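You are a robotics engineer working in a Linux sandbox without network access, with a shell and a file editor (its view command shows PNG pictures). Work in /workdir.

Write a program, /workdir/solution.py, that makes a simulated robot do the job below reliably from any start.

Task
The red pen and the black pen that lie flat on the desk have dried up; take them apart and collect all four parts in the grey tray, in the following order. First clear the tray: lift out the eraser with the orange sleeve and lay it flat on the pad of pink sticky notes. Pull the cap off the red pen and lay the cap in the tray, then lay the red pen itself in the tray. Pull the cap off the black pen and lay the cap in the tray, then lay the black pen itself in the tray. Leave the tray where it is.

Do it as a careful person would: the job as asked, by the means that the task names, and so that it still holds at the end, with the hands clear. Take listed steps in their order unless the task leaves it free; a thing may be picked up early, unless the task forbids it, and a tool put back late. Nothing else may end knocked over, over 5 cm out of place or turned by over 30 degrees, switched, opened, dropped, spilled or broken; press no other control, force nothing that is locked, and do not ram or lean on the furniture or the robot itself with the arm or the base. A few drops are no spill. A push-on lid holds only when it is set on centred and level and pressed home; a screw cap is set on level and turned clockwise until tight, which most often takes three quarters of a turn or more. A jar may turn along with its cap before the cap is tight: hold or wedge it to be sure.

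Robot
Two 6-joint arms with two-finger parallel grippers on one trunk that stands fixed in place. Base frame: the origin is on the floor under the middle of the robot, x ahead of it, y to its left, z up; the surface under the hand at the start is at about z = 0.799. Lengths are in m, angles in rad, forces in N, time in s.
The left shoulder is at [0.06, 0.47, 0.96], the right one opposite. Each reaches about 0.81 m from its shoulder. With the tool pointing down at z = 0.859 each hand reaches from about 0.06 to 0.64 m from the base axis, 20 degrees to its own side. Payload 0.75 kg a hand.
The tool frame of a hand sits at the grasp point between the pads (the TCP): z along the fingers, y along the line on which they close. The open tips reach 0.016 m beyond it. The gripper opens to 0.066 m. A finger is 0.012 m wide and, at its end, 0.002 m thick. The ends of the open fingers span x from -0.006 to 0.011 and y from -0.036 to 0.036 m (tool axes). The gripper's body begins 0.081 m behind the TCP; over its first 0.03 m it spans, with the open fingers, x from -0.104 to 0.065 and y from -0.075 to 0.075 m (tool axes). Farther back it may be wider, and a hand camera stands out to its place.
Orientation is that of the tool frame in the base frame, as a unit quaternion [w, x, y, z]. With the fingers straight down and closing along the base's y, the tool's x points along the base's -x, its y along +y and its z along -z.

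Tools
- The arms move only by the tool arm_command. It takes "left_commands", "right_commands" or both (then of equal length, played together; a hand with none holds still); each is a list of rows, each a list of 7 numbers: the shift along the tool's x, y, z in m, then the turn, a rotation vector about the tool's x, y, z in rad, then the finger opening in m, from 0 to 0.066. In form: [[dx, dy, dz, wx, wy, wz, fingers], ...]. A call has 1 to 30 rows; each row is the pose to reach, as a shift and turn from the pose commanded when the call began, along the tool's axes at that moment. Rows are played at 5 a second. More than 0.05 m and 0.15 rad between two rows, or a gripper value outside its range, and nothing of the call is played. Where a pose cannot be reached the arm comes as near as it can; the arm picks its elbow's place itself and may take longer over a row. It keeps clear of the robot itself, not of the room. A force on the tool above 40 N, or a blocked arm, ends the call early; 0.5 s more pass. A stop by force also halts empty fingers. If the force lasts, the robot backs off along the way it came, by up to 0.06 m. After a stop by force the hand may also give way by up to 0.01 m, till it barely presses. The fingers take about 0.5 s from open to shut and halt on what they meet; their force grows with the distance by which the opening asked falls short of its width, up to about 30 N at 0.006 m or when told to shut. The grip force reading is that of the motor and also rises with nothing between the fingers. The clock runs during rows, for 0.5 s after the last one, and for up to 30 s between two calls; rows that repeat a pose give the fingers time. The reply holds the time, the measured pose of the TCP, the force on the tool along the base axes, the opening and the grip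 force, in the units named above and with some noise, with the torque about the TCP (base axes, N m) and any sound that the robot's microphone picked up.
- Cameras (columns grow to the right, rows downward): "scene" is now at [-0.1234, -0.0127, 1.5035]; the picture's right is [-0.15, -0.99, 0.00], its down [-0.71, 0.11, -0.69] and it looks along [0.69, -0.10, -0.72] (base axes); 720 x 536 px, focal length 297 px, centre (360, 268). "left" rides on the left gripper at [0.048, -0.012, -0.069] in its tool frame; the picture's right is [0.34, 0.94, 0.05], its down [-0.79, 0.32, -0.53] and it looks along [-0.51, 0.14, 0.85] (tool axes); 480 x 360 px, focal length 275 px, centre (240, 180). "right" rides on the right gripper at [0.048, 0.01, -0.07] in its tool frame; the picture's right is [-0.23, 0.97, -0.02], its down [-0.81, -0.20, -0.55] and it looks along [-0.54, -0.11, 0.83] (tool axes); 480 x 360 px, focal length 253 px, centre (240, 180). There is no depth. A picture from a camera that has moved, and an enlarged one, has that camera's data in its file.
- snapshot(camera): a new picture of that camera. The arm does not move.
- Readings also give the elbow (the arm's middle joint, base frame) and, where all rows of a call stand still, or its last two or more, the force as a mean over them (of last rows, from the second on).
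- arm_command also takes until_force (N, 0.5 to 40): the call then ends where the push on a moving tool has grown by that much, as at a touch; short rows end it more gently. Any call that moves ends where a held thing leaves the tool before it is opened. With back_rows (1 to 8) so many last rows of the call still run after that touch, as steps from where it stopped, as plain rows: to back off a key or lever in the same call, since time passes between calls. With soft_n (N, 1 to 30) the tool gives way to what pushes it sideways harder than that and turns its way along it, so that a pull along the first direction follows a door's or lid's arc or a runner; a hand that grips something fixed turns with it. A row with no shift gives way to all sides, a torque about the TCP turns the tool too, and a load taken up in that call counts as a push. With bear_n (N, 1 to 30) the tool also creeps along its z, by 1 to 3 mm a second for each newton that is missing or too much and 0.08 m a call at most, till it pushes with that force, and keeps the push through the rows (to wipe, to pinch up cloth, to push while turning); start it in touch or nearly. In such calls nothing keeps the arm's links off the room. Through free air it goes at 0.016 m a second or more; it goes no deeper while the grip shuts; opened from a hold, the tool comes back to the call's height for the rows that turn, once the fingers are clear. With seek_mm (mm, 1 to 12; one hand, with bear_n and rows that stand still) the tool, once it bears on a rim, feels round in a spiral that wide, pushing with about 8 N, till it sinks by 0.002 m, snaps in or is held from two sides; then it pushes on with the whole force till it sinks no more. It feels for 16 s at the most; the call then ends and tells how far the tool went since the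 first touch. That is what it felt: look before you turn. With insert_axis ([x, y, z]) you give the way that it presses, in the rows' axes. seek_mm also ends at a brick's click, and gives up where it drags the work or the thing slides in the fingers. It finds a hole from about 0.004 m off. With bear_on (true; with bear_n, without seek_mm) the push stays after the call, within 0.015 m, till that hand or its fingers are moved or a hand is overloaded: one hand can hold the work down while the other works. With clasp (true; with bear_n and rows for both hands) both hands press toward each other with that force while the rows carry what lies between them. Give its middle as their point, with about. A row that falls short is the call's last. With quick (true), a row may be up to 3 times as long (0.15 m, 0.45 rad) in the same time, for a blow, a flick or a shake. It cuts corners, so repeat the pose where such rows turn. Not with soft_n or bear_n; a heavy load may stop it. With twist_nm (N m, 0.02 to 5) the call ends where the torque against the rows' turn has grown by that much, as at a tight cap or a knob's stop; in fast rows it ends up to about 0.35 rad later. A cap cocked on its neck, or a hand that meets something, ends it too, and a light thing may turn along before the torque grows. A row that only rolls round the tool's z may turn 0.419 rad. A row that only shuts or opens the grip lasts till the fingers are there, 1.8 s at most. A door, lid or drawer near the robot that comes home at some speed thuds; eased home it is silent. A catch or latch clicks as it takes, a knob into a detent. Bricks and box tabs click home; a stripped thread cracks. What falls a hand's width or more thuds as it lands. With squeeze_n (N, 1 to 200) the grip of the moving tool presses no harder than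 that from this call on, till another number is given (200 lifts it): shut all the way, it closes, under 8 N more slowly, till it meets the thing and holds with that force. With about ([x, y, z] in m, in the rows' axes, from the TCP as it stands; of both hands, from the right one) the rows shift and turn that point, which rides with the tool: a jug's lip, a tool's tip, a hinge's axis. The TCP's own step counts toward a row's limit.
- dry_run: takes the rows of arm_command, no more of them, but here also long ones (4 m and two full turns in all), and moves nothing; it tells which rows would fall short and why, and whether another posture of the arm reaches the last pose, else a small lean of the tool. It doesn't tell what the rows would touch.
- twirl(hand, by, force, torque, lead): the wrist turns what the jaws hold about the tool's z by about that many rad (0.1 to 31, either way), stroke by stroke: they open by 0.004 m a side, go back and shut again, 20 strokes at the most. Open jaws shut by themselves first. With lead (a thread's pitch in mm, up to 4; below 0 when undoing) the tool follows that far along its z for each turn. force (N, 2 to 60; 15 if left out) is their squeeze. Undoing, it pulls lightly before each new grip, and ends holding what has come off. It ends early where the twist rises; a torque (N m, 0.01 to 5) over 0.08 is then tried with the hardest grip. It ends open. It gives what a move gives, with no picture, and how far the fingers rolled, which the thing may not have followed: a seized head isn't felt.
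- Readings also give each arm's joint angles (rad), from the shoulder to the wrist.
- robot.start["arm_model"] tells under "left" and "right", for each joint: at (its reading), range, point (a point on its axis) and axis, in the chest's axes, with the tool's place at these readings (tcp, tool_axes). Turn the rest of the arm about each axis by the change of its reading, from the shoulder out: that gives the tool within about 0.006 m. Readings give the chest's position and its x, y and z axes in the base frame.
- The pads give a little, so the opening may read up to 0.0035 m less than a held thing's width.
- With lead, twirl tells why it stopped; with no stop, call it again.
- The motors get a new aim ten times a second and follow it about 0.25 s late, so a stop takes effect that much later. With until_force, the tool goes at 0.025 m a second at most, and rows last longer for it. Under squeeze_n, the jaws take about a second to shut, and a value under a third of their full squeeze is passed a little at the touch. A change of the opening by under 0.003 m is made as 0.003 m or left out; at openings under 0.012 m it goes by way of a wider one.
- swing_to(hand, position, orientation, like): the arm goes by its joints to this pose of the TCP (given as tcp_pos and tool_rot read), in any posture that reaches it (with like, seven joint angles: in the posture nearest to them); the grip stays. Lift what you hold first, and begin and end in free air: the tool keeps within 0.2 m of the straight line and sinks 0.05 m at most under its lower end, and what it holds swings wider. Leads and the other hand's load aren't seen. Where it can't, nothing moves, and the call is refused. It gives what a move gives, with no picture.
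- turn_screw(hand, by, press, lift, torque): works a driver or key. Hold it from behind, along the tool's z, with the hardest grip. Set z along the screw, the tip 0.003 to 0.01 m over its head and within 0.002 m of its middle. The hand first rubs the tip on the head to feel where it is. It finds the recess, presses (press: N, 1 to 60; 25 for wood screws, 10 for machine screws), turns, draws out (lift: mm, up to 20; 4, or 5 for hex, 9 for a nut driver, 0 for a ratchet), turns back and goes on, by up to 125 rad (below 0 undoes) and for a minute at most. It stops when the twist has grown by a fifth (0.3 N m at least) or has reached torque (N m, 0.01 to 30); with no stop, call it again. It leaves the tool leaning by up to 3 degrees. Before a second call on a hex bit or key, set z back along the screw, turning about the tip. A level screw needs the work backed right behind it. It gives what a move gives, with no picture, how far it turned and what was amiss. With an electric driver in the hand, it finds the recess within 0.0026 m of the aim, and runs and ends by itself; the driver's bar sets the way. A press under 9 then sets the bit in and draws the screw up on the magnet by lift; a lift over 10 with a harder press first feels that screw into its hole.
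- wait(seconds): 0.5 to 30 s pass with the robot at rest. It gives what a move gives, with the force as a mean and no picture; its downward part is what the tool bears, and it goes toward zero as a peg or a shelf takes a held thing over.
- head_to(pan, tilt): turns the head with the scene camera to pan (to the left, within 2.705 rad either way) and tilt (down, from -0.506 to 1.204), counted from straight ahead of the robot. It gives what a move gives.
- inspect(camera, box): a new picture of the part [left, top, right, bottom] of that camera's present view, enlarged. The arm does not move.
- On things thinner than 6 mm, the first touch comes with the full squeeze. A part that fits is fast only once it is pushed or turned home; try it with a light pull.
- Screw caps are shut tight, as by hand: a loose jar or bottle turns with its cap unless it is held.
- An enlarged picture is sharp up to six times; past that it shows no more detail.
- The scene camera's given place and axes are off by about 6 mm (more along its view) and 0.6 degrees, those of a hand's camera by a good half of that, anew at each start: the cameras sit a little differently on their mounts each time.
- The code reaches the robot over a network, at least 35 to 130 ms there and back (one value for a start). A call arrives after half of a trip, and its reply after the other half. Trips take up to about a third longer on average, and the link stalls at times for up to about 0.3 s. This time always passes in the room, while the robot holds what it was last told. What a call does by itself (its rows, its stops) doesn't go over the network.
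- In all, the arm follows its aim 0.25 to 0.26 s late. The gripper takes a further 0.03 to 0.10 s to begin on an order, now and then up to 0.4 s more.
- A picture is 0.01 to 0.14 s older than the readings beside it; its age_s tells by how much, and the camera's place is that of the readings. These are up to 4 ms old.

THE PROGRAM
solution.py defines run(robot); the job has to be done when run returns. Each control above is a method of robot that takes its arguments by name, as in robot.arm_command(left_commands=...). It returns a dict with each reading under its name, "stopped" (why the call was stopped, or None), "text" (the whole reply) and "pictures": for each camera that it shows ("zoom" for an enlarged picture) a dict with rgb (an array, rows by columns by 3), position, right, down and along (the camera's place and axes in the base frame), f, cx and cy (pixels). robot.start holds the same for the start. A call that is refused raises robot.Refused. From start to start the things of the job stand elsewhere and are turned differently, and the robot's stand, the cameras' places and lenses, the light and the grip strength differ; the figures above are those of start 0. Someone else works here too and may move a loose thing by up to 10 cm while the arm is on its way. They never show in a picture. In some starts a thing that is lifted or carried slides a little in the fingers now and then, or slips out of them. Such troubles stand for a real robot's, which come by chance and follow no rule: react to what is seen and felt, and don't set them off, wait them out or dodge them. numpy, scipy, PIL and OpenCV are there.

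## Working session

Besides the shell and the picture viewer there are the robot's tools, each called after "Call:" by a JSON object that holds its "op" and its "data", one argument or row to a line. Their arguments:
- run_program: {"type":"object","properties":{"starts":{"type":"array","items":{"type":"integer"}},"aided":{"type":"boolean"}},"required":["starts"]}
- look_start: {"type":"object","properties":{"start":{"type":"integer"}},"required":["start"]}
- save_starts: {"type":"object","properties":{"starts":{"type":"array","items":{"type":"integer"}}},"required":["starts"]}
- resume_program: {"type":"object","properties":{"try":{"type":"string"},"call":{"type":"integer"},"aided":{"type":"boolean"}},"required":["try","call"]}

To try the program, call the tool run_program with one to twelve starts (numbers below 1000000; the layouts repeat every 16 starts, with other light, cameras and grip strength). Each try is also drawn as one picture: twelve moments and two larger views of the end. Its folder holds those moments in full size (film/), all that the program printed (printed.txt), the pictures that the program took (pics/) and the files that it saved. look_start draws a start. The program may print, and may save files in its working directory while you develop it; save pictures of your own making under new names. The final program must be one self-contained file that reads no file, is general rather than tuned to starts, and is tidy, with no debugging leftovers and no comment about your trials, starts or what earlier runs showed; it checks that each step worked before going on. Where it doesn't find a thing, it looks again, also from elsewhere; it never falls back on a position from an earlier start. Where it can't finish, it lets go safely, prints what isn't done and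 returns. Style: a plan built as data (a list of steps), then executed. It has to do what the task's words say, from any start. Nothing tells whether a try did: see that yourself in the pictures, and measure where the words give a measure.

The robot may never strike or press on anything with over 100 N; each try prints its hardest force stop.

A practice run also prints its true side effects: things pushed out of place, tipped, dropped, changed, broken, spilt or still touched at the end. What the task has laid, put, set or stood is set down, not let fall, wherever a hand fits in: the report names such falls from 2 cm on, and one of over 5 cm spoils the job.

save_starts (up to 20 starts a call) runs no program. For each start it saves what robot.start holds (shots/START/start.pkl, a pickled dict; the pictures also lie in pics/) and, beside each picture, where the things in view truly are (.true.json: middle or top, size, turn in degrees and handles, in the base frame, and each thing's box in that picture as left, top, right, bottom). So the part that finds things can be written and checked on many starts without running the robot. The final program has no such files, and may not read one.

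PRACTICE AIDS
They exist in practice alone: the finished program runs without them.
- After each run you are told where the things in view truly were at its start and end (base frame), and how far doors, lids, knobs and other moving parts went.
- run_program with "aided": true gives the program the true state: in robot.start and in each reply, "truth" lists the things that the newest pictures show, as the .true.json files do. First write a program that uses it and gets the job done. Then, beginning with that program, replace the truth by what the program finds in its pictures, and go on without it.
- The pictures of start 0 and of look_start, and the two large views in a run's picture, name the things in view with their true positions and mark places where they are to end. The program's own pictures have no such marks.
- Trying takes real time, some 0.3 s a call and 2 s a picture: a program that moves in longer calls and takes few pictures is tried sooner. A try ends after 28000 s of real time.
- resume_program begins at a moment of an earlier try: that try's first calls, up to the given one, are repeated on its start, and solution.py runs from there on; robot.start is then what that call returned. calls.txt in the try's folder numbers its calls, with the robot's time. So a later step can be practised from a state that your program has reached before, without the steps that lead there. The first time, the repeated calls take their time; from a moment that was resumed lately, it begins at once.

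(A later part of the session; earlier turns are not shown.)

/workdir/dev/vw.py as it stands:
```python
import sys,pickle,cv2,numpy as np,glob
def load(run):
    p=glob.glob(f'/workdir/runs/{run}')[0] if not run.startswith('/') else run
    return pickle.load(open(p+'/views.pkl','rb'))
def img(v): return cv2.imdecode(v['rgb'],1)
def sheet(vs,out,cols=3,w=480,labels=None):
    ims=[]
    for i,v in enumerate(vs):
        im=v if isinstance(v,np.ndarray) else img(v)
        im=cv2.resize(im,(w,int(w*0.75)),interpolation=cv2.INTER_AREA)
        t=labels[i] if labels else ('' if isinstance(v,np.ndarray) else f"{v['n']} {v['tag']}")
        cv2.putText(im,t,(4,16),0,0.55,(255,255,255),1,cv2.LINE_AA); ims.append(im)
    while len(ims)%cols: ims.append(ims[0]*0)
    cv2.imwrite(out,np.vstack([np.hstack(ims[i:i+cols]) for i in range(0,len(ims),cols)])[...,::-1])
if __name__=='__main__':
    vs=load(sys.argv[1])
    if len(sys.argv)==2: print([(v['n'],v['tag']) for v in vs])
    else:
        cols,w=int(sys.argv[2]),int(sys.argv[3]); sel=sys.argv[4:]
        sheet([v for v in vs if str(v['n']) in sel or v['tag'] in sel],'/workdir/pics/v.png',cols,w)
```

```bash
cd /workdir && cat src/c_arm.py src/d_plan.py
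```

```text
# ---------------------------------------------------------------- arms

FINGERS_DOWN = np.diag([-1.0, 1.0, -1.0])


def tool_axes(poses):
    """A hand's pose is x, y, z of its fingertips, then heading, sideways tilt and lean. The
    fingers point along the heading by the lean, with the hand's camera underneath."""
    return Rotation.from_euler("ZXY", poses[..., 3:] * [1, 1, -1]).as_matrix() @ FINGERS_DOWN


def shifted(pose, ahead=0.0, up=0.0):
    return pose + [*(ahead * direction(pose[3])), up, 0, 0, 0]


def finger_points(opening, side, lengths):
    """Corners of a finger's cross sections at these lengths back from its tip, tool frame."""
    return np.array([(x, side * (opening / 2 + y), TIP[2] - back) for back in lengths
                     for x in (0.007 + 0.1 * back, -0.003 - 0.1 * back)
                     for y in (0, 0.002 + 0.8 * min(back, 0.048))])


class Link:
    """The robot, with its latest readings."""

    def __init__(self, robot):
        self.robot = robot
        self.readings = robot.start

    def call(self, control, **arguments):
        reply = getattr(self.robot, control)(**arguments)
        if "left_tcp_pos" in reply:
            self.readings = reply
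        TRACE_CALL(control, arguments, reply)
        return reply


class Arm:
    SLACK = np.array([0.002, 0.02, 0.0065])     # by how much waist, shoulder and elbow stop short
    FRICTION = np.array([[-2.6, -1.7], [4.5, 2.1]])     # torques that lower and that raise shoulder and elbow
    STIFFNESS = np.array([220, 180, 290])       # of waist, shoulder and elbow
    SAG = 0.02                                  # by how much the tool droops under its command

    def __init__(self, link, name, last_at):
        self.link, self.name, self.last_at = link, name, last_at
        model = link.robot.start["arm_model"][name]
        shoulder, elbow, wrist = np.array(model["point"])[[1, 3, 5]]
        self.shoulder = shoulder + link.readings["chest position"]
        self.side = np.sign(shoulder[1])
        self.upper, self.fore = np.linalg.norm(elbow - shoulder), np.linalg.norm(wrist - elbow)
        self.hand = np.linalg.norm(model["tcp"] - wrist)
        self.lowest = np.arcsin((elbow - shoulder)[2] / self.upper) + model["at"][1] - model["range"][1][1]
        self.least_spare = 0.008                            # reach that is to be left; grows where it fails
        self.slack = np.zeros(3)
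        self.opening = WIDE_OPEN
        self.mount = np.zeros(3)                            # true less given place of its camera
        self.offset, self.twist = np.zeros(3), np.eye(3)    # from the read pose to the true one
        self.load = None

    @property
    def width(self):
        return self.link.readings[self.name + "_width"]

    @property
    def force(self):
        return np.array(self.link.readings[self.name + "_contact_force"])

    def read_frame(self):
        w, x, y, z = self.link.readings[self.name + "_tool_rot"]
        return np.array(self.link.readings[self.name + "_tcp_pos"]), Rotation.from_quat([x, y, z, w]).as_matrix()

    def frame(self):
        tcp, axes = self.read_frame()
        return tcp + self.offset, axes @ self.twist

    @property
    def pose(self):
        tcp, axes = self.frame()
        return np.r_[tcp + axes @ TIP, Rotation.from_matrix(axes @ FINGERS_DOWN).as_euler("ZXY") * [1, 1, -1]]

    def to_read(self, poses):
        """TCP and tool axes as they read when the hand truly is at these poses."""
        axes = tool_axes(poses)
        return poses[..., :3] - axes @ TIP - self.offset, axes @ self.twist.T

    def joints(self, tcp, axes):
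        """Waist, shoulder and elbow angles (upward positive), and the reach that is left."""
        wrist = tcp - self.hand * axes[..., 2] - self.shoulder
        span = np.linalg.norm(wrist, axis=-1)
        near, far = (np.arccos(np.clip((a * a + span * span - b * b) / (2 * a * span), -1, 1))
                     for a, b in ((self.upper, self.fore), (self.fore, self.upper)))
        angles = [np.arctan2(wrist[..., 1], wrist[..., 0]), np.arcsin(wrist[..., 2] / span) + near, -near - far]
        return np.stack(angles, axis=-1), self.upper + self.fore - span

    def hinges(self, point, angles):
        """Axes of waist, shoulder and elbow at these angles, and how a turn about each shifts a point."""
        waist, lift, _ = angles
        hinges = np.array([UP, *[[np.sin(waist), -np.cos(waist), 0]] * 2])
        elbow = self.shoulder + self.upper * np.r_[np.cos(lift) * direction(waist), np.sin(lift)]
        return hinges, np.cross(hinges, point - [self.shoulder, self.shoulder, elbow])

    def torques(self, force):
        """The torques of waist, shoulder and elbow that a force reading stands for."""
        tcp, axes = self.read_frame()
        return -self.hinges(tcp - self.hand * axes[:, 2], self.joints(tcp, axes)[0])[1] @ force

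    def efforts(self):
        """How hard shoulder and elbow strain upward: at 1 and -1 they begin to move."""
        return 2 * (self.torques(self.force)[1:] - self.FRICTION[0]) / np.ptp(self.FRICTION, axis=0) - 1

    def strain(self, poses):
        """Cost of poses for a stretched arm or a straight wrist; infinite where they can't be had."""
        tcp, axes = self.to_read(poses)
        angles, spare = self.joints(tcp, axes)
        waist, slope = angles[:, 0], angles[:, 1] + angles[:, 2]
        outward, across = spin(axes[:, :2, 2], -waist).T
        bend = np.hypot(np.maximum(outward * np.sin(slope) - axes[:, 2, 2] * np.cos(slope), 0), across)
        possible = ((spare > self.least_spare) & (spare < 0.4) & (angles[:, 1] > self.lowest + 0.04)
                    & (bend > 0.2) & (np.abs(poses[:, 3] - waist) < 1.9))
        return np.where(possible, 3 * ramp(spare, 0.035, 0.008) ** 2 + ramp(bend, 0.4, 0.2), np.inf)

    def rows(self, goal, pace):
        """Rows that ease the hand to a pose, leading each joint by its slack."""
        start = self.pose
        way = goal - start
        count = int(np.clip(np.ceil(max(np.linalg.norm(way[:3]) / pace, np.linalg.norm(way[3:]) / 0.07)), 1, 28))
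        shares = np.linspace(0, 1, count + 1)[:, None]
        tcps, frames = self.to_read(start + way * (shares - 0.06 * np.sin(2 * np.pi * shares)))
        angles = self.joints(tcps, frames)[0]
        felt = np.clip(self.efforts() + [[-0.15], [0.15]], -1, 1) * self.SLACK[1:]
        self.slack = np.r_[self.slack[0], np.clip(self.slack[1:], *felt)]
        commanded = turn((self.slack + [0, self.SAG, 0]) @ self.hinges(tcps[0], angles[0])[0]) @ frames[0]
        before, rows = self.slack, [np.zeros(6)]
        for tcp, axes, posture, step in zip(tcps[1:], frames[1:], angles[1:], np.diff(angles, axis=0)):
            self.slack = np.clip(self.slack + self.SLACK * step / 0.002, -self.SLACK, self.SLACK)
            lead_turn, lead_shift = (self.slack - before) @ np.array(self.hinges(tcp, posture))
            row = np.r_[(tcp - tcps[0] + lead_shift) @ commanded, rotvec_of(frames[0].T @ turn(lead_turn) @ axes)]
            stride = row - rows[-1]
            rows.append(rows[-1] + stride / max(1, np.linalg.norm(stride[:3]) / 0.048,
                                                np.linalg.norm(stride[3:]) / 0.14))
        return [[*row.tolist(), self.opening] for row in rows[1:]]

    def rows_back(self, way):
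        """Rows that draw the hand straight back along its heading."""
        return self.rows_by(at_height(-way * direction(self.pose[3]), 0.0), np.zeros(3))

    def rows_straining(self, force):
        """Rows that move the joints' aims of a blocked arm so that its force reading comes nearer to this."""
        tcp, axes = self.read_frame()
        hinges, levers = self.hinges(tcp, self.joints(tcp, axes)[0])
        leads = self.torques(force - self.force) / self.STIFFNESS
        leads = 0.7 * leads / max(1, np.abs(leads).max() / 0.015)
        return self.rows_by(leads @ levers, leads @ hinges)

    def rows_by(self, shift, rotvec):
        last = np.ravel([shift, rotvec] @ self.read_frame()[1])
        return [[*(last * row / 3).tolist(), self.opening] for row in (1, 2, 3)]

    def command(self, rows):
        reply = self.link.call("arm_command", **{self.name + "_commands": rows})
        self.check_load()
        return reply

    def move(self, goal, pace=0.02):
        self.command(self.rows(goal, pace))
        TRACE("  move", self.name, goal[:3] * 1000, np.degrees(goal[3:]), "err", (self.pose - goal)[:3] * 1000, np.degrees((self.pose - goal)[3:]), self.link.readings[self.name + "_contact_force"], self.efforts() * 10, self.width)

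    def go(self, goal, within=0.004, pace=0.02):
        """Move to a pose and correct until the fingertips are there."""
        for _ in range(5):
            self.move(goal, pace)
            miss = self.pose - goal
            if np.linalg.norm(miss[:3]) < within and np.abs(miss[3:]).max() < 0.06:
                return
        if np.linalg.norm(miss[:3]) > within + 0.006 or np.abs(miss[3:]).max() > 0.15:
            if self.joints(*self.to_read(goal))[1] < self.least_spare + 0.01:
                self.least_spare += 0.006
            raise Setback(f"the {self.name} hand did not get where it was sent")

    def come_over(self, pose, height):
        """Bring the fingertips to this height over a pose, steeply at the last."""
        if np.linalg.norm(self.pose[:2] - pose[:2]) > 0.035:
            self.move(shifted(pose, -0.01, max(self.pose[2] - pose[2] - 0.01, 0.038)), 0.015)
        self.go(shifted(pose, up=height), 0.003, 0.01)

    def rise(self, z, spare=0.0):
        """Bring the fingertips up to at least this height. They go straight up, unless that would
        stretch a far-reaching arm further or leave it less than this reach to spare."""
        goal = np.r_[self.pose[:2], z, self.pose[3:]]
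        spare = max(spare, min(self.joints(*self.read_frame())[1], 0.018))
        (waist, _, _), left = self.joints(*self.to_read(goal))
        goal[:2] -= max(spare - left, 0) * direction(waist)
        for _ in range(3):
            if self.pose[2] < z - 0.005:
                self.move(goal, 0.012)

    def sink(self, goal, touch):
        """Lower the hand in small steps, to the pose's height or, with touch, until it rests
        lightly on what is there. Gives how far above that height it ended."""
        lag = 0.0
        for _ in range(24):
            height = self.pose[2] - goal[2]
            resting = lag > np.clip(0.7 * height, 0.0014, 0.01) and self.efforts()[0] < -1.05
            if resting or height < (-0.012 if touch else 0.0008):
                break
            step = np.clip(height - 0.001, 0.002, 0.004) if touch else min(height, 0.004)
            astray = height > 0.005 and np.linalg.norm(self.pose[:2] - goal[:2]) > 0.003
            self.move(shifted(goal, up=height - step) if astray and not lag else shifted(self.pose, up=-step))
            sunk = height - (self.pose[2] - goal[2])
            lag = lag + step - sunk if sunk < 0.4 * step else 0.0
        return self.pose[2] - goal[2]

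    def lift_off(self):
        """Raise the fingertips just clear of what they touch."""
        z = self.pose[2]
        for _ in range(8):
            if self.pose[2] < z + 0.0012:
                self.move(shifted(self.pose, up=0.0012))

    def learn_height(self, error):
        """The fingertips touch a surface while they seem to be this far above it."""
        self.mount = self.mount + error * UP @ self.frame()[1]
        self.offset = self.offset - error * UP

    def set_fingers(self, opening):
        """Move the fingers, after easing off whatever their tips may bear on."""
        rows = self.rows(shifted(self.pose, up=0.0005), 0.01)
        self.opening = float(min(opening, WIDE_OPEN))
        for _ in range(3):
            rows += [rows[0][:6] + [self.opening]] * 3
            if not self.command(rows)["stopped"]:
                break
            rows = [[0.0] * 6 + [self.opening]]

    def check_load(self):
        """Keep track of where the load is, and notice when it has left the fingers."""
        load = self.load
        if load:
            self.last_at[load.name] = self.pose[:2] - load.along * direction(self.pose[3] - load.skew)
            if self.width < 0.5 * load.width:
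                self.load = None
                raise Setback(f"the {load.name} slipped out of the {self.name} hand")

    def view(self, picture):
        """A picture of the hand's camera, placed by the hand's true pose, the fingers left out."""
        view = View(picture)
        (read_tcp, read_axes), (tcp, axes) = self.read_frame(), self.frame()
        view.position = tcp + axes @ ((view.position - read_tcp) @ read_axes + self.mount)
        view.axes = axes @ read_axes.T @ view.axes
        for side in (-1, 1):
            view.clear *= 1 - view.cover(tcp + finger_points(self.width, side, (0, 0.048, 0.085)) @ axes.T)
        view.clear = cv2.erode(view.clear, np.ones((13, 13), np.uint8))
        return view

    def snapshot(self):
        return self.link.call("snapshot", camera=self.name)["pictures"][self.name]

    def locate(self, desk_map, degrees=6, least=0.45):
        """Correct the hand's pose by what its camera sees of the desk. Gives that view, or None
        if the desk was not recognised in it."""
        view = self.view(self.snapshot())
        tcp, axes = self.frame()
        change = desk_map.align(view, tcp, degrees, least)
        TRACE_VIEW(self.name, view, self, raw=True)
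        if change is None:
            return None
        self.twist = self.read_frame()[1].T @ turn(change[:3]) @ axes
        self.offset = self.offset + change[3:]
        return view.moved(tcp, change)


# ---------------------------------------------------------------- choosing grasps and places

LEANS = np.radians([15, 25, 32, 37, 42, 47])
PULL_LEANS = np.radians([36, 41])
PULL_GRIPS = {"barrel": -0.039, "cap": 0.045}   # along the capped pen, from its middle
PULL_STROKE = 0.065
BRACE_TILT = 0.45       # of hands that rest one fingertip on the desk while they pull
BRACE_PUSH = 14.0       # and the force that they read then, the joints' friction included
TIPPING_TILT = 0.65     # at which an eraser that is held on its edge is set down
OPEN_BY = 0.018         # fingers wider than the thing, to take it
RELEASE_BY = 0.007      # and to let go of it
CLEAR = 0.0025          # fingertips over the tray's floor or the pad, which they would drag along
TRAY_LAYOUT = {         # across and along the tray, from its middle
    "red barrel": (0.009, 0), "black barrel": (-0.012, 0), "red cap": (0.02, -0.04), "black cap": (-0.022, 0.04)}


@dataclass(frozen=True)
class Hold:
    """How a thing sits in a hand: where along its axis, the hand's heading against that axis,
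    the hand's lean, and the width between the fingers."""
    name: str
    along: float
    skew: float
    lean: float
    width: float

    @property
    def on_edge(self):
        """Whether it is the eraser and feels as narrow as when it stands on its edge."""
        return self.name == "eraser" and self.width < 1.25 * SHAPES["eraser"].height

    def poses(self, rests, tilt=0.0, up=0.0):
        """Hand poses for the thing resting at (x, y, z, yaw)."""
        return np.column_stack([rests[:, :2] + self.along * direction(rests[:, 3]), rests[:, 2] + up,
                                wrap(rests[:, 3] + self.skew), np.tile([tilt, self.lean], (len(rests), 1))])


@dataclass(frozen=True)
class Route:
    cost: float
    arm: Arm
    hold: Hold
    take: np.ndarray
    leave: np.ndarray
    rest: np.ndarray

    @property
    def result(self):
        return Thing(self.hold.name, self.rest[:2], self.rest[3], self.rest[2])


def rest_of(thing):
    return np.array([[*thing.xy, thing.z, thing.yaw]])


def gap(points, thing):
    """Free space between points and a thing. The light pad gets a wider berth; of the tray only the walls count."""
    beside = thing.distance(points[..., :2]) - 0.003 * (thing.kind == "pad")
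    if thing.kind == "tray":
        beside = np.abs(beside + TRAY_WALL / 2) - TRAY_WALL / 2
    return np.maximum(beside, points[..., 2] - thing.top)


def hand_cost(arm, poses, opening, others, desk_z):
    """Cost of hand poses: strain, lean, tilt, and nearness of fingers or camera to other things."""
    cost = arm.strain(poses) + 12 * poses[:, 4] ** 2 + 8 * (poses[:, 5] - 0.5) ** 2
    live = np.isfinite(cost)
    if not live.any():
        return cost
    fingers = np.vstack([finger_points(opening, side, np.linspace(0, 0.048, 13)) for side in (-1, 1)])
    body = [(0.07, y, -0.076) for y in (-0.03, 0, 0.03)] + [(0.025, y, -0.078) for y in (-0.075, 0.075)]
    points = poses[live, None, :3] + (np.vstack([fingers, body]) - TIP) @ tool_axes(poses[live]).transpose(0, 2, 1)
    margin = np.r_[np.full(len(fingers), 0.004), np.full(len(body), 0.008)]
    crowding = ramp(points[:, len(fingers):, 2].min(axis=1) - desk_z, 0.02, 0.005) * 10
    for thing in others:
        short = np.maximum(margin + 0.003 * (thing.kind == "tray") - gap(points, thing), 0).max(axis=1) / 0.004
        crowding += short ** 2 * (0.7 if thing.kind in PEN_KINDS and thing.z == desk_z else 2)
    cost[live] += crowding
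    return cost


def rest_cost(name, rests, others, room):
    """Cost of resting places (x, y, z, yaw) that leave less than this room around the thing."""
    shape = SHAPES[kind_of(name)]
    along = np.linspace(-0.5, 0.5, 11)[:, None] * (shape.length - shape.width)
    points = at_height(rests[:, None, :2] + along * direction(rests[:, None, 3]), rests[:, 2:3] - 1)
    cost = np.zeros(len(rests))
    for thing in others:
        free = gap(points, thing).min(axis=1) - shape.width / 2
        cost += 4 * np.maximum(1 - free / room, 0) ** 2
        if thing.kind == "tray":
            cost[free < 0.003] = np.inf
    return cost


def tilts_for(name):
    """Round things may be rolled about their axis; the eraser has to stay nearly flat."""
    return np.radians([0, -6, 6, -12, 12] if name == "eraser" else [0, -9, 9, -18, 18])


def holds_for(thing):
    skews = np.radians([0, -8, 8, -16, 16]) if thing.kind == "eraser" else [0.0]
    for (rank, along), half_turn, skew, lean in itertools.product(
            enumerate(thing.shape.grips), (0, np.pi), skews, LEANS):
        yield Hold(thing.name, along, half_turn + skew, lean, 2 * thing.half[1]), 0.3 * rank + 30 * skew ** 2


def best_leave(arm, hold, take, places, others, desk_z):
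    """The best way for a hand to bring what it holds to one of the places (rests, costs)."""
    rests, costs = places
    tilts = (-TIPPING_TILT, TIPPING_TILT) if hold.on_edge else tilts_for(hold.name)
    options = list(itertools.product(tilts, (0, 0.004, 0.009)))
    poses = np.vstack([hold.poses(rests, tilt, CLEAR + up + abs(np.sin(tilt)) * (hold.width + RELEASE_BY) / 2)
                       for tilt, up in options])
    cost = np.concatenate([costs + 250 * up for _, up in options])
    cost += hand_cost(arm, poses, hold.width + RELEASE_BY, others, desk_z) + 0.2 * np.abs(poses[:, 3] - take[3])
    for index in np.argsort(cost)[:200]:
        if np.isfinite(cost[index]) and np.isfinite(arm.strain(np.linspace(take, poses[index], 9)[2:-1])).all():
            return Route(cost[index], arm, hold, take, poses[index], rests[index % len(rests)])
    return None


def best_route(arms, thing, places, others, desk_z):
    """The best way for one of the arms to take a thing and bring it to one of the places."""
    takes = []
    for arm, (hold, dislike) in itertools.product(arms, holds_for(thing)):
        poses = np.vstack([hold.poses(rest_of(thing), tilt) for tilt in tilts_for(thing.name)])
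        poses[:, 2] += np.abs(np.sin(poses[:, 4])) * (hold.width + OPEN_BY) / 2
        cost = dislike + hand_cost(arm, poses, hold.width + OPEN_BY, others, desk_z)
        cost += 20 * ((poses[:, 2] - thing.z) / thing.shape.height) ** 2
        takes.append((cost.min(), arm, hold, poses[cost.argmin()]))
    best = None
    for cost, arm, hold, take in sorted(takes, key=lambda entry: entry[0]):
        if cost >= (best.cost if best else np.inf):
            break
        route = best_leave(arm, hold, take, places, others, desk_z)
        if route and (best is None or cost + route.cost < best.cost):
            best = replace(route, cost=cost + route.cost)
    return best


def best_pull(arms, colour, braced, rests, others, desk_z):
    """For places of a capped pen: the cost of pulling it apart there, and for each place
    which arm takes which part how. A braced pull wants the pen square between the shoulders,
    and room ahead, where the hands go when the cap gives."""
    options, costs = [], []
    for pair, lean in itertools.product(itertools.permutations(arms), PULL_LEANS):
        roles = [(arm, Hold(f"{colour} {part}", along, np.pi * (along > 0), lean, SHAPES[part].width))
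                 for arm, (part, along) in zip(pair, PULL_GRIPS.items())]
        cost = braced * (40 * np.cos(rests[:, 3]) ** 2 + 300 * rests[:, 1] ** 2 + 20 * rests[:, 0])
        for arm, hold in roles:
            poses = hold.poses(rests)
            drawn = replace(hold, along=hold.along + np.sign(hold.along) * PULL_STROKE).poses(rests, up=0.012)
            cost += hand_cost(arm, poses, hold.width + OPEN_BY, others, desk_z) + 2 * arm.strain(poses)
            cost += 0.3 * hand_cost(arm, drawn, hold.width, others, desk_z)
            if braced:
                ahead = hold.poses(rests + [0.03, 0, 0, 0], -arm.side * BRACE_TILT)
                cost += hand_cost(arm, ahead, hold.width, others, desk_z)
        options.append(roles)
        costs.append(cost)
    return np.min(costs, axis=0), [options[i] for i in np.argmin(costs, axis=0)]


def usable(rests, costs, count):
    order = np.argsort(costs)[:count]
    order = order[np.isfinite(costs[order])]
    return rests[order], costs[order]


def pad_places(pad):
    yaws = np.arange(24) * np.pi / 12
    return combinations([pad.xy[0]], [pad.xy[1]], [pad.floor], pad.yaw + yaws), 0.3 * np.abs(np.cos(2 * yaws))


def tray_places(name, tray, slant, others):
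    """Places in the tray. The barrels go side by side and aslant, which leaves the most room
    at their ends, and the caps into the two corners that this leaves free."""
    away = wrap(tray.yaw + np.pi / 2, np.pi)
    yaw = away + np.pi / 2 - slant * 0.33
    wishes = {part: Thing(part, tray.xy + spin(np.array([x, slant * y]), away), yaw, tray.floor)
              for part, (x, y) in TRAY_LAYOUT.items()}
    wish = wishes.pop(name)
    for thing in others:
        if tray.distance(thing.xy) < 0:
            wishes.pop(thing.name, None)
    if wish.kind == "barrel":
        spots = combinations(np.arange(-0.021, 0.022, 0.003), [0], np.arange(72) * np.pi / 36)
    else:
        spots = combinations(np.arange(-0.024, 0.025, 0.004), np.arange(-0.04, 0.041, 0.01), np.arange(24) * np.pi / 12)
    rests = np.column_stack([at_height(tray.xy + spin(spots[:, :2], away), tray.floor), yaw + spots[:, 2]])
    costs = 80 * np.hypot(np.linalg.norm(rests[:, :2] - wish.xy, axis=1), wrap(spots[:, 2], np.pi) * wish.half[0])
    return usable(rests, costs + rest_cost(name, rests, [*others, *wishes.values()], 0.01), 400)
```

```bash
cd /workdir && awk -F'[][]' '$2>=370 && $2<=445' runs/043_start1014/trace.txt | grep "spot\|overhang\|HIDDEN" | cut -c1-175; python3 dev/vw.py 043_start1014 | tr '\n' ' ' | tail -c 1800
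```

```text
[377]    spot tray (array([ 616.4, -106.8]), 92, 1.0, 1.0)
[378]    spot pad (array([447.7,  32.6]), 147, 1.04, 1.0)
[378]    spot eraser (array([444.7,  31.5]), 11, 1.09, 1.0)
[378]    spot red barrel (array([ 619.9, -110. ]), -103, 1.01, 0.59)
[378]    spot red cap (array([ 636.5, -145.7]), 75, 1.02, 0.62)
[378]    spot black barrel (array([617. , -89.2]), 59, 1.05, 0.45)
[378]    spot black barrel (array([634.9, -61.5]), -122, 1.06, 0.51)
[378]    spot black barrel (array([634.5, -60.7]), -122, 1.05, 0.53)
[378]    spot black barrel (array([634.9, -61.5]), -122, 1.06, 0.51)
[378]    spot black barrel (array([617.4, -88.4]), 59, 1.04, 0.43)
[378]    spot black barrel (array([634.9, -61.5]), -122, 1.06, 0.51)
[378]    spot black barrel (array([634.9, -61.5]), -122, 1.06, 0.51)
[378]    spot black barrel (array([671.6,  -7.9]), -121, 0.96, 0.19)
[379]    spot black barrel (array([657. , -29.7]), 52, 0.96, 0.26)
[379]    spot black barrel (array([634.6, -61.6]), -122, 1.06, 0.52)
[379]    spot black cap (array([593.4, -66.1]), -122, 0.95, 0.44)
[379] overhang eraser -13.025 [1.9 2.6]
[379] overhang red cap -12.931 [-39.7 -18.5]
[379] overhang red barrel -15.171 [-3.4 -3.3]
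[379] overhang black cap -15.55 [41.5 21.3]
[379] overhang black barrel 27.432 [ 44.3 -20. ]
[393]    spot tray (array([ 617.3, -106.1]), -88, 1.0, 1.0)
[394]    spot pad (array([447.7,  32.6]), -33, 1.04, 1.0)
[394]    spot eraser (array([444.8,  31.4]), 12, 1.1, 1.0)
[394]    spot red barrel (array([ 620.6, -109.6]), -103, 1.02, 0.62)
[394]    spot red cap (array([ 637.2, -145.2]), -106, 1.03, 0.6)
[394]    spot black barrel (array([635.5, -60.7]), -123, 1.06, 0.53)
[394]    spot black barrel (array([635.5, -61. ]), -122, 1.06, 0.55)
[394]    spot black barrel (array([635.5, -60.7]), -123, 1.06, 0.53)
[394]    spot black barrel (array([619. , -87.2]), 59, 1.03, 0.46)
[394]    spot black barrel (array([635.5, -60.7]), -123, 1.06, 0.53)
[394]    spot black barrel (array([635.5, -60.7]), -123, 1.06, 0.53)
[394]    spot black barrel (array([599.3, -31.4]), 116, 0.95, 0.23)
[395]    spot black barrel (array([634.8, -60.6]), -122, 1.06, 0.55)
[395]    spot black barrel (array([635.5, -60.7]), -123, 1.06, 0.53)
[395]    spot black cap (array([594.2, -65.6]), 57, 0.95, 0.44)
[395] overhang eraser -12.891 [-1.8 -2.6]
[395] overhang red cap -12.979 [39.8 18.5]
[395] overhang red barrel -15.036 [3.6 3.2]
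[395] overhang black cap -16.045 [-41.3 -21.7]
[395] overhang black barrel 27.46 [-44.7  19.8]
[417]    spot tray (array([ 614.1, -105.6]), -102, 1.0, 1.0)
[418]    spot pad (array([447.7,  32.6]), -33, 1.04, 1.0)
[418]    spot eraser (array([444.7,  31.5]), 12, 1.09, 1.0)
[418]    spot red barrel (array([ 647.8, -141.1]), 69, 0.99, 0.21)
[418]    spot red barrel (array([ 647.8, -141.1]), 69, 0.99, 0.21)
[418]    spot red barrel (array([ 642.4, -157.3]), -109, 0.98, 0.16)
[418]    spot red cap (array([ 635.8, -146.6]), -108, 1.01, 0.6)
[418]    spot black cap (array([599.4, -62. ]), 46, 0.94, 0.57)
[418] overhang eraser -12.779 [-1.9 -2.5]
[418] overhang red cap -16.434 [35.8 29.5]
[418] overhang black cap -15.525 [-39.7 -23.2]
[439]    spot tray (array([ 616. , -103.2]), 78, 1.0, 0.96)
[440]    spot pad (array([447.7,  32.6]), -33, 1.04, 1.0)
[440]    spot eraser (array([444.5,  31.4]), 12, 1.09, 1.0)
[440]    spot red barrel (array([ 595.2, -141.8]), 73, 0.98, 0.37)
[440]    spot red barrel (array([ 585.2, -172.9]), 73, 0.96, 0.41)
[440]    spot red cap (array([ 637.9, -144.1]), 72, 1.02, 0.62)
[440]    spot black barrel (array([ 615.3, -112.3]), -116, 0.94, 0.58)
[440]    spot black barrel (array([ 615.6, -112.3]), -115, 0.94, 0.65)
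[440]    spot black barrel (array([ 615.3, -112.3]), -116, 0.94, 0.58)
[440]    spot black barrel (array([ 604.7, -135.6]), 66, 0.94, 0.45)
[440]    spot black barrel (array([ 615.3, -112.3]), -116, 0.94, 0.58)
[440]    spot black barrel (array([ 615.3, -112.3]), -116, 0.94, 0.58)
[440]    spot black barrel (array([627.6, -86.6]), -116, 0.99, 0.49)
[440]    spot black barrel (array([ 615.3, -112.3]), -116, 0.94, 0.58)
[440]    spot black barrel (array([ 615.3, -112.3]), -116, 0.94, 0.58)
[440]    spot black cap (array([601.1, -60.1]), 47, 0.95, 0.56)
[440] overhang eraser -12.794 [-2.1 -2.7]
[440] overhang red cap -16.45 [-35.6 -29.8]
[441] overhang red barrel 27.911 [-74.5  15.9]
8, 'zoom'), (169, 'zoom'), (170, 'zoom'), (173, 'right'), (173, 'check'), (175, 'check'), (184, 'held'), (187, 'right'), (187, 'check'), (198, 'down'), (204, 'zoom'), (205, 'zoom'), (206, 'zoom'), (207, 'zoom'), (210, 'right'), (210, 'check'), (213, 'check'), (224, 'held'), (227, 'right'), (227, 'check'), (237, 'down'), (242, 'zoom'), (243, 'zoom'), (244, 'zoom'), (245, 'zoom'), (248, 'right'), (248, 'check'), (251, 'check'), (259, 'held'), (262, 'right'), (270, 'down'), (275, 'zoom'), (276, 'zoom'), (277, 'zoom'), (278, 'zoom'), (281, 'left'), (281, 'check'), (283, 'check'), (291, 'held'), (294, 'right'), (294, 'check'), (296, 'check'), (304, 'held'), (322, 'zoom'), (323, 'zoom'), (324, 'zoom'), (325, 'zoom'), (327, 'right'), (327, 'check'), (335, 'down'), (340, 'zoom'), (341, 'zoom'), (342, 'zoom'), (343, 'zoom'), (344, 'zoom'), (347, 'right'), (347, 'check'), (350, 'check'), (358, 'held'), (361, 'right'), (361, 'check'), (370, 'down'), (376, 'zoom'), (377, 'zoom'), (378, 'zoom'), (379, 'zoom'), (382, 'right'), (382, 'check'), (385, 'check'), (392, 'zoom'), (393, 'zoom'), (394, 'zoom'), (395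, 'zoom'), (398, 'right'), (398, 'check'), (401, 'check'), (411, 'held'), (414, 'right'), (414, 'check'), (416, 'zoom'), (417, 'zoom'), (418, 'zoom'), (421, 'right'), (421, 'check'), (432, 'down'), (438, 'zoom'), (439, 'zoom'), (440, 'zoom'), (441, 'zoom'), (444, 'right'), (444, 'check'), (446, 'zoom'), (447, 'zoom'), (448, 'zoom'), (449, 'zoom'), (452, 'right'), (452, 'check'), (455, 'check'), (473, 'zoom'), (474, 'zoom'), (475, 'zoom'), (476, 'zoom'), (479, 'right'), (479, 'check'), (481, 'zoom'), (482, 'zoom'), (483, 'zoom'), (486, 'right'), (486, 'check'), (489, 'check'), (502, 'held'), (505, 'right'), (505, 'check'), (515, 'down'), (521, 'zoom'), (522, 'zoom'), (523, 'zoom')] 
```

```bash
cd /workdir && cat src/b_see.py; cat dev/vw.py
```

```text
# ---------------------------------------------------------------- geometry

def turn(rotvec):
    return Rotation.from_rotvec(rotvec).as_matrix()


def rotvec_of(matrix):
    return Rotation.from_matrix(matrix).as_rotvec()


def wrap(angle, period=2 * np.pi):
    return (angle + period / 2) % period - period / 2


def direction(angle):
    return np.stack([np.cos(angle), np.sin(angle)], axis=-1)


def spin(xy, angle):
    """Turn plane points about the origin; points and angles broadcast."""
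    x, y, c, s = xy[..., 0], xy[..., 1], np.cos(angle), np.sin(angle)
    return np.stack([c * x - s * y, s * x + c * y], axis=-1)


def at_height(xy, z):
    xy = np.asarray(xy, float)
    return np.concatenate([xy, np.broadcast_to(z, xy.shape[:-1])[..., None]], axis=-1)


def combinations(*values):
    return np.array(list(itertools.product(*values)), float)


def ramp(value, zero, one):
    return np.clip((value - zero) / (one - zero), 0, 1)


def blur(image, sigma):
    return cv2.GaussianBlur(image, (0, 0), sigma)


# ---------------------------------------------------------------- things

@dataclass(frozen=True)
class Shape:
    """Usual size of a kind of thing, and the boxes of its colour by which it is known."""
    length: float
    width: float
    height: float
    boxes: tuple        # (from, to along the axis, width, low and high outline, ends that show)
    spread: float       # share by which the size may differ
    grips: tuple = ()   # places along the axis where it may be taken, the best first
    sleeve: bool = False    # the colour leaves the end faces free


SHAPES = {
    "tray": Shape(0.150, 0.100, 0.022, ((-0.075, 0.075, 0.100, 0.004, 0.022, (-1, 1)),), 0.07),
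    "pad": Shape(0.076, 0.076, 0.010, ((-0.038, 0.038, 0.076, 0, 0.010, (-1, 1)),), 0.13),
    "eraser": Shape(0.062, 0.022, 0.012, ((-0.0275, 0.01, 0.0215, 0.001, 0.0115, (-1, 1)),), 0.14,
                    (-0.003, -0.009, 0.006), sleeve=True),
    "cap": Shape(0.046, 0.012, 0.012, ((-0.023, 0.023, 0.0115, 0.004, 0.008, (-1, 1)),), 0.06,
                 (0.0,)),
    "barrel": Shape(0.130, 0.008, 0.008, ((-0.065, -0.057, 0.007, 0.003, 0.005, (-1, 1)),
                                          (-0.032, 0.059, 0.005, 0.003, 0.005, (-1, 1))), 0.06,
                    (0.0, -0.015, 0.015)),
    "pen": Shape(0.140, 0.012, 0.012, ((-0.070, -0.062, 0.007, 0.003, 0.005, (-1,)),
                                       (-0.037, 0.020, 0.005, 0.004, 0.006, ()),
                                       (0.024, 0.070, 0.0115, 0.004, 0.008, (1,))), 0.06,
                 (0.005,)),
}
PEN_KINDS = {"pen", "cap", "barrel"}


@dataclass(frozen=True)
class Thing:
    """A thing as it lies: its middle, the direction of its long axis and what height it lies on."""
    name: str
    xy: np.ndarray
    yaw: float
    z: float
    scale: float = 1.0
    score: float = 0.0

    @property
    def kind(self):
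        return kind_of(self.name)

    @property
    def shape(self):
        return SHAPES[self.kind]

    @property
    def half(self):
        return np.array([self.shape.length, self.shape.width]) * self.scale / 2

    @property
    def top(self):
        return self.z + self.shape.height * self.scale

    @property
    def floor(self):
        """Height at which other things lie on or in it."""
        return self.z + TRAY_FLOOR if self.kind == "tray" else self.top

    def local(self, xy):
        return spin(xy - self.xy, -self.yaw)

    def distance(self, xy):
        """How far plane points lie outside its outline; below zero inside."""
        beyond = np.abs(self.local(xy)) - self.half
        return np.linalg.norm(np.maximum(beyond, 0), axis=-1) + np.minimum(beyond.max(axis=-1), 0)

    def corners(self, heights, margin=0.0):
        xy = self.xy + spin(combinations((-1, 1), (-1, 1)) * (self.half + margin), self.yaw)
        return np.vstack([at_height(xy, z) for z in heights])

    def axis(self, count=9):
        return self.xy + np.linspace(-1, 1, count)[:, None] * self.half[0] * direction(self.yaw)


def kind_of(name):
    return name.split()[-1]


def colour_of(name):
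    return {"tray": "grey", "pad": "pink", "eraser": "orange"}.get(name, name.split()[0])


# ---------------------------------------------------------------- pictures

class View:
    """A picture with its pinhole camera."""

    def __init__(self, picture):
        self.rgb = np.asarray(picture["rgb"], np.float32)
        self.position = np.array(picture["position"], float)
        self.axes = turn(rotvec_of(np.column_stack([picture[k] for k in ("right", "down", "along")])))
        self.f = picture["f"]
        self.centre = np.array([picture["cx"], picture["cy"]]) - 0.5
        self.clear = np.ones(self.rgb.shape[:2], np.float32)    # zero where fingers are in the way

    def moved(self, pivot, change):
        """The same picture, its camera turned about a pivot and shifted."""
        other, rotation = copy(self), turn(change[:3])
        other.position, other.axes = pivot + rotation @ (self.position - pivot) + change[3:], rotation @ self.axes
        return other

    def project(self, points):
        seen = (points - self.position) @ self.axes
        return self.centre + self.f * seen[..., :2] / np.maximum(seen[..., 2:], 1e-3)

    def on_plane(self, pixels, z):
        rays = at_height((pixels - self.centre) / self.f, 1.0) @ self.axes.T
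        return self.position[:2] + rays[:, :2] * (z - self.position[2]) / np.minimum(rays[:, 2:], -1e-3)

    def sample(self, image, points):
        """Values of an image of this view at a table of points in space; zero outside of it."""
        pixels = self.project(points).clip(-9999, 9999).astype(np.float32)
        parts = [pixels[i:i + 20000] for i in range(0, len(pixels), 20000)]
        return np.concatenate([cv2.remap(image, part, None, cv2.INTER_LINEAR) for part in parts])

    @cached_property
    def brightness(self):
        return np.log(self.rgb[..., 0] + self.rgb[..., 1] + 20)

    @cached_property
    def wood(self):
        """One on bare desk, zero elsewhere."""
        r, g, b = cv2.split(blur(self.rgb, 1.2) + 1)
        mask = ((b < 0.6 * g) & (g > 0.48 * r) & (g < 1.05 * r)).astype(np.uint8)
        mask = cv2.morphologyEx(mask, cv2.MORPH_CLOSE, np.ones((5, 5), np.uint8))
        mask = cv2.morphologyEx(mask, cv2.MORPH_OPEN, np.ones((9, 9), np.uint8))
        return cv2.erode(mask, np.ones((7, 7), np.uint8)) * self.clear

    @cached_property
    def colours(self):
        """How much each pixel looks like each colour, judged against the desk in the same light."""
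        rgb = blur(self.rgb, 0.8)
        bare = rgb[self.wood > 0]
        desk = np.median(bare if len(bare) > 500 else rgb.reshape(-1, 3), axis=0) + 1
        gain = np.float32([1 / desk[0], 0.7 / desk[1], 0.7 / desk[1]])
        r, g, b = cv2.split(rgb * gain + 0.04)
        green, blue = g / r, b / g
        desk_blue = float(desk[2] * gain[2] + 0.04) / 0.74
        pale = ramp(blue, desk_blue + 0.15, desk_blue + 0.35)
        dull_red = ramp(green, 0.88, 0.76) * ramp(blue, 0.6, 0.72) * ramp(r, 0.4, 0.55) * ramp(r, 1.25, 1.05)
        red = np.maximum(ramp(green, 0.63, 0.48), dull_red)
        return {
            "not wood": pale,
            "dull red": dull_red * ramp(green, 0.45, 0.55),
            "red": red,
            "black": ramp(green, 0.64, 0.74) * pale * ramp(g, 0.75, 0.5) * (1 - red),
            "orange": ramp(green, 0.68, 0.6) * ramp(green, 0.32, 0.4) * ramp(blue, 0.84, 0.7) * ramp(r, 0.6, 0.9),
            "grey": ramp(green, 0.8, 0.9) * pale * ramp(g, 0.35, 0.5),
            "pink": ramp(green, 0.88, 0.82) * ramp(green, 0.45, 0.55) * pale * ramp(b, 0.25, 0.45),
        }

    def cover(self, points):
        """One where the hull of points in space shows, zero elsewhere."""
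        pixels = self.project(points).clip(-5000, 5000).round().astype(np.int32)
        return cv2.fillConvexPoly(np.zeros_like(self.clear), cv2.convexHull(pixels), 1)

    def colour_map(self, name, known):
        """The map of a thing's colour, without those known things that could be taken for a pen or its parts."""
        colour = self.colours[colour_of(name)]
        for thing in known if kind_of(name) in PEN_KINDS else ():
            if thing.kind in PEN_KINDS:
                colour = colour - self.cover(thing.corners([(thing.z + thing.top) / 2]))
            elif thing.kind == "eraser":
                colour = colour - self.cover(thing.corners([thing.z, thing.top], 0.002))
            elif thing.kind == "pad":
                colour = colour - self.cover(thing.corners([thing.z, thing.top], 0.004)) * self.colours["dull red"]
        return np.maximum(colour, 0)


def outline(shape):
    """Points on the edges of a shape's boxes: x, y, outward normal, low, high, which edge."""
    rows = []
    for index, (first, last, width, low, high, ends) in enumerate(shape.boxes):
        for side in (-1, 1):
            count = int(np.clip((last - first) / 0.005, 2, 10))
            rows += [(x, side * width / 2, 0, side, low, high, index)
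                     for x in np.linspace(first, last, 2 * count + 1)[1::2]]
        for end in ends:
            rows += [(last if end > 0 else first, y, end, 0, high if shape.sleeve else low, high, index)
                     for y in np.linspace(-0.3, 0.3, 4 if width < 0.03 else 8) * width]
    return np.array(rows)


def edge_contrast(view, colour, shape, poses, z, depths):
    """For poses (x, y, yaw, scale): colour inside less colour outside at each outline point,
    and whether the view shows that point."""
    edges = outline(shape)
    yaw = poses[:, 2:3]
    xy = poses[:, None, :2] + spin(edges[:, :2] * poses[:, None, 3:], yaw)
    normal = spin(edges[:, 2:4], yaw)
    sight = view.position[:2] - xy
    facing = np.sum(normal * sight, axis=-1) > 0.3 * shape.sleeve * np.linalg.norm(sight, axis=-1)
    height = z + np.where(facing, edges[:, 4], edges[:, 5])
    contrast = 0
    for depth in depths:
        contrast += view.sample(colour, at_height(xy - depth * normal, height))
        contrast -= view.sample(colour, at_height(xy + depth * normal, height))
    shown = view.sample(view.clear, at_height(xy + max(depths) * normal, height)) > 0.99
    return contrast / len(depths) * shown, shown


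def find(view, name, z, allowed, known):
    """The best match for a thing lying at height z, with its middle where allowed(xy) holds."""
    shape, colour = SHAPES[kind_of(name)], view.colour_map(name, known)
    step = float(np.clip(shape.width / 8, 0.002, 0.008))
    rows, columns = np.nonzero(colour * view.clear > 0.6)
    cells = view.on_plane(np.column_stack([columns, rows]), z + shape.height / 2)
    if not len(cells) or not allowed(cells).any():
        return None
    cells = np.unique(np.round(cells[allowed(cells)] / step), axis=0)
    if not shape.grips:     # the middle of the tray or the pad may be covered
        cells = np.unique((cells[:, None] + combinations((-2, 0, 2), (-2, 0, 2))).reshape(-1, 2), axis=0)
    cells = cells * step

    def rate(poses, depths):
        return edge_contrast(view, colour, shape, poses, z, depths)[0].mean(axis=1)

    # Cells amid a patch of the colour that is much larger than the thing are no candidates.
    ring = cells[:, None] + direction(np.arange(12) * np.pi / 6) * (1.1 * shape.width + 0.005)
    crowding = view.sample(colour, at_height(ring, z)).mean(axis=1)
    cells = cells[np.argsort(crowding)[:900]]
    yaws = np.arange(0, 2 * np.pi, 2.5 * step / shape.length)
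    scores = np.array([rate(np.column_stack([cells, np.tile([yaw, 1.0], (len(cells), 1))]), [1.2 * step])
                       for yaw in yaws])
    moves = combinations(*[(0, -1, 1)] * 4) * [1, 1, 2 / shape.length, 2 / shape.length]
    best = None
    for _ in range(4):
        turned, cell = np.unravel_index(scores.argmax(), scores.shape)
        pose = np.array([*cells[cell], yaws[turned], 1.0])
        scores[np.ix_(np.abs(wrap(yaws - pose[2])) < 0.5,
                      np.linalg.norm(cells - pose[:2], axis=1) < 5 * step)] = -1
        for size in np.geomspace(0.7 * step, 0.0002, 20):
            poses = pose + moves * size
            poses[:, 3] = poses[:, 3].clip(1 - shape.spread, 1 + shape.spread)
            pose = poses[rate(poses, np.array([0.5, 1, 1.5, 2.2]) * max(size, 0.001)).argmax()]
        contrast = edge_contrast(view, colour, shape, pose[None], z, [0.002])[0][0]
        lopsided = np.abs(contrast @ outline(shape)[:, 2:4]).sum() / len(contrast)
        score = float(contrast.mean() - lopsided / 2)
        if allowed(pose[None, :2])[0] and (best is None or score > best.score):
            best = Thing(name, pose[:2], float(wrap(pose[2])), z, float(pose[3]), score)
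    return bare_end_first(view, best) if best and name == "eraser" else best


def displacement(view, thing, known, heading):
    """By how much a view shows a thing off its place, across a heading; None if it is not there."""
    shifts = spin(combinations((0, -0.004, 0.004), np.arange(-0.016, 0.0161, 0.0005)), heading)
    poses = np.column_stack([thing.xy + shifts, np.tile([thing.yaw, thing.scale], (len(shifts), 1))])
    scores = 0
    for colour in (view.colour_map(thing.name, known), view.colours["not wood"]):
        contrast, shown = edge_contrast(view, colour, thing.shape, poses, thing.z, (0.0015, 0.003, 0.004))
        scores = np.maximum(scores, contrast.mean(axis=1) / np.maximum(shown.mean(axis=1), 0.2))
    side = direction(heading + np.pi / 2)
    TRACE("still there?", thing.name, scores.max(), shown.mean(), spin(shifts[scores.argmax()], -heading) * 1000)
    TRACE_VIEW("check", view, None, thing=vars(thing))
    return side * (shifts[scores.argmax()] @ side) if scores.max() > 0.25 else None


def bare_end_first(view, eraser):
    """The sleeve fits either way round; the white rubber that sticks out of it decides."""
    first, last = eraser.shape.boxes[0][:2]
    other_way = replace(eraser, xy=eraser.xy + (first + last) * eraser.scale * direction(eraser.yaw),
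                        yaw=wrap(eraser.yaw + np.pi))

    def whiteness(guess):
        spots = np.array([combinations(np.linspace(0.018, 0.027, 5), (-y, y)) for y in (0.008, 0.014)])
        inside, beside = view.sample(blur(view.rgb[..., 1], 1.0),
                                     at_height(guess.xy + spin(spots * guess.scale, guess.yaw), guess.top))
        return np.mean(inside - beside)

    return max((eraser, other_way), key=whiteness)


def mount_error(pictures, opening):
    """Shift of a hand camera from its given place, in tool axes, told by where it sees the
    open fingertips. The pictures are (view, tcp, tool axes) before different backgrounds."""
    cell = 0.0002
    xs, ys = np.arange(-0.03, 0.025, cell), np.arange(-0.062, 0.062, cell)
    plane = at_height(np.stack(np.meshgrid(xs, ys, indexing="ij"), axis=-1), TIP[2])
    image = np.max([view.sample(view.brightness, tcp + plane @ axes.T) for view, tcp, axes in pictures], axis=0)
    view, tcp, axes = pictures[0]
    camera = (view.position - tcp) @ axes
    corners = []
    for side in (-1, 1):
        slant = (opening / 2 - side * camera[1]) / (camera[0] + 0.008)
        rim = np.array([(-0.018, 0.008 * slant), (-0.01, 0), (0, 0), (-0.0028, 0.008)]) * [1, side]
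        tips = combinations(*[np.arange(-0.011, 0.011, cell)] * 2) + [TIP[0], side * opening / 2]
        contrast = np.zeros(len(tips))
        for a, b in zip(rim, rim[1:]):
            outward = spin((b - a) / np.linalg.norm(b - a), -side * np.pi / 2)
            for share, sign in itertools.product(np.linspace(0.1, 0.9, 6), (-1, 1)):
                points = tips + a + share * (b - a) + sign * 0.0004 * outward
                contrast += sign * map_coordinates(image, ((points - [xs[0], ys[0]]) / cell).T, order=1)
        corners.append(tips[contrast.argmax()])
    stretch = opening / (corners[1][1] - corners[0][1])
    error = TIP - (at_height(np.mean(corners, axis=0), TIP[2]) - camera) * stretch - camera
    return error if np.linalg.norm(error) < 0.012 else np.zeros(3)


def grain(brightness, mask, size):
    """Pattern of a top view at one size of detail, freed from shading."""
    def local_mean(image, sigma):
        return blur(image * mask, sigma) / (blur(mask, sigma) + 1e-4)
    detail = local_mean(brightness, size) - local_mean(brightness, 3 * size)
    return detail / np.sqrt(local_mean(detail ** 2, 6 * size) + 0.008 ** 2) * mask


class DeskMap:
    """Top view of the desk's grain, in cells of a millimetre, without the things on it."""
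    CORNER = np.array([0.1, -0.7])
    CELL = 0.001
    DETAIL = (5, 5, 2.5, 1.3)

    def __init__(self, view, z, things=()):
        self.z = z
        cells = np.stack(np.meshgrid(np.arange(950), np.arange(1400), indexing="ij"), axis=-1)
        self.points = at_height(self.CORNER + cells * self.CELL, z).astype(np.float32)
        hidden = sum(view.cover(thing.corners([thing.z, thing.top], 0.001)) for thing in things)
        self.bare = (view.sample(view.wood - hidden, self.points) > 0.99).astype(np.float32)
        brightness = view.sample(view.brightness, self.points)
        self.grain = {size: grain(brightness, self.bare, size) for size in set(self.DETAIL)}

    def bare_share(self, xy, reach):
        low, high = (np.maximum((xy + sign * reach - self.CORNER) / self.CELL, 0).astype(int) for sign in (-1, 1))
        return self.bare[low[0]:high[0], low[1]:high[1]].mean()

    def patch(self, view, size, count):
        """Rays of a view that meet bare desk, in the camera's axes, and the grain they see."""
        middle = (view.position[:2] + 0.15 * view.axes[:2, 2] - self.CORNER) / self.CELL
        window = tuple(slice(max(int(m) - 300, 0), int(m) + 300) for m in middle)
        points = self.points[window]
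        rays = points - view.position
        footprint = np.sum(rays ** 2, axis=-1) / (view.position[2] - self.z) / view.f
        mask = (view.sample(view.wood, points) > 0.99) * (footprint < 0.0016 * max(size, 2)) * self.bare[window]
        usable = mask > 0
        if usable.sum() < 1500:
            return None
        pattern = grain(view.sample(blur(view.brightness, 1.0), points), mask, size)
        weight = np.cumsum(1 / footprint[usable])
        chosen = np.searchsorted(weight, np.linspace(0, weight[-1], count, endpoint=False))
        return rays[usable][chosen] @ view.axes, pattern[usable][chosen]

    def fit(self, view, pivot, guesses):
        """From the best of these guesses, the change (turn about the pivot, shift) that makes a
        view's grain meet the map's, coarse to fine. Gives their likeness and the change."""
        def expected(change):
            other = view.moved(pivot, change)
            world = rays @ other.axes.T
            hits = other.position[:2] + world[:, :2] * (self.z - other.position[2]) / np.minimum(world[:, 2:], -1e-4)
            return map_coordinates(self.grain[size], ((hits - self.CORNER) / self.CELL).T, order=1)

        def likeness(change):
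            other = expected(change)
            return seen @ other / np.sqrt((seen @ seen) * (other @ other) + 1e-6)

        def slopes(change):
            return np.column_stack([(expected(change + step) - expected(change - step)) / (2 * step.sum())
                                    for step in np.diag(unit / 5)])

        def refined(change):
            return least_squares(lambda c: expected(c) - seen, change, slopes, x_scale=unit,
                                 loss="soft_l1", f_scale=0.7, max_nfev=20).x

        unit = np.array([0.01] * 3 + [0.002] * 3)
        best = np.mean(guesses, axis=0)
        for size in self.DETAIL:
            patch = self.patch(view.moved(pivot, best), size, 1500 if len(guesses) > 1 else 5000)
            if patch is None:
                return 0.0, best
            rays, seen = patch
            best = max(map(refined, sorted(guesses, key=likeness)[-5:]), key=likeness)
            if np.linalg.norm(best[:3]) > 0.22 or np.linalg.norm(best[3:]) > 0.045:
                return 0.0, best
            guesses = [best]
        return likeness(best), best

    def align(self, view, pivot, degrees, least):
        """The change that puts a view in its true place, or None where no fit has the least likeness."""
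        turns = combinations(*[np.radians(np.arange(-degrees, degrees + 1, 2))] * 3, [0], [0], [0])
        fits = []
        for shift in [np.zeros(3), *np.eye(3)[::-1], *-np.eye(3)[::-1]]:
            likeness, change = self.fit(view, pivot, turns + np.r_[0, 0, 0, 0.014 * shift])
            if likeness > 0.3:
                fits += [(likeness, change), self.fit(view, pivot, [change])]
                if fits[-1][0] > 0.7:
                    break
        likeness, change = max(fits, key=lambda fit: fit[0], default=(0.0, None))
        TRACE("align", round(likeness, 2), fits and np.degrees(change[:3]), fits and change[3:] * 1000, len(fits))
        return change if likeness > least else None


import sys,pickle,cv2,numpy as np,glob
def load(run):
    p=glob.glob(f'/workdir/runs/{run}')[0] if not run.startswith('/') else run
    return pickle.load(open(p+'/views.pkl','rb'))
def img(v): return cv2.imdecode(v['rgb'],1)
def sheet(vs,out,cols=3,w=480,labels=None):
    ims=[]
    for i,v in enumerate(vs):
        im=v if isinstance(v,np.ndarray) else img(v)
        im=cv2.resize(im,(w,int(w*0.75)),interpolation=cv2.INTER_AREA)
        t=labels[i] if labels else ('' if isinstance(v,np.ndarray) else f"{v['n']} {v['tag']}")
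        cv2.putText(im,t,(4,16),0,0.55,(255,255,255),1,cv2.LINE_AA); ims.append(im)
    while len(ims)%cols: ims.append(ims[0]*0)
    cv2.imwrite(out,np.vstack([np.hstack(ims[i:i+cols]) for i in range(0,len(ims),cols)])[...,::-1])
if __name__=='__main__':
    vs=load(sys.argv[1])
    if len(sys.argv)==2: print([(v['n'],v['tag']) for v in vs])
    else:
        cols,w=int(sys.argv[2]),int(sys.argv[3]); sel=sys.argv[4:]
        sheet([v for v in vs if str(v['n']) in sel or v['tag'] in sel],'/workdir/pics/v.png',cols,w)
```

```bash
cd /workdir && python3 dev/vw.py 043_start1014 3 620 370 377 401 411 417 439
```

```text
(no output)
```

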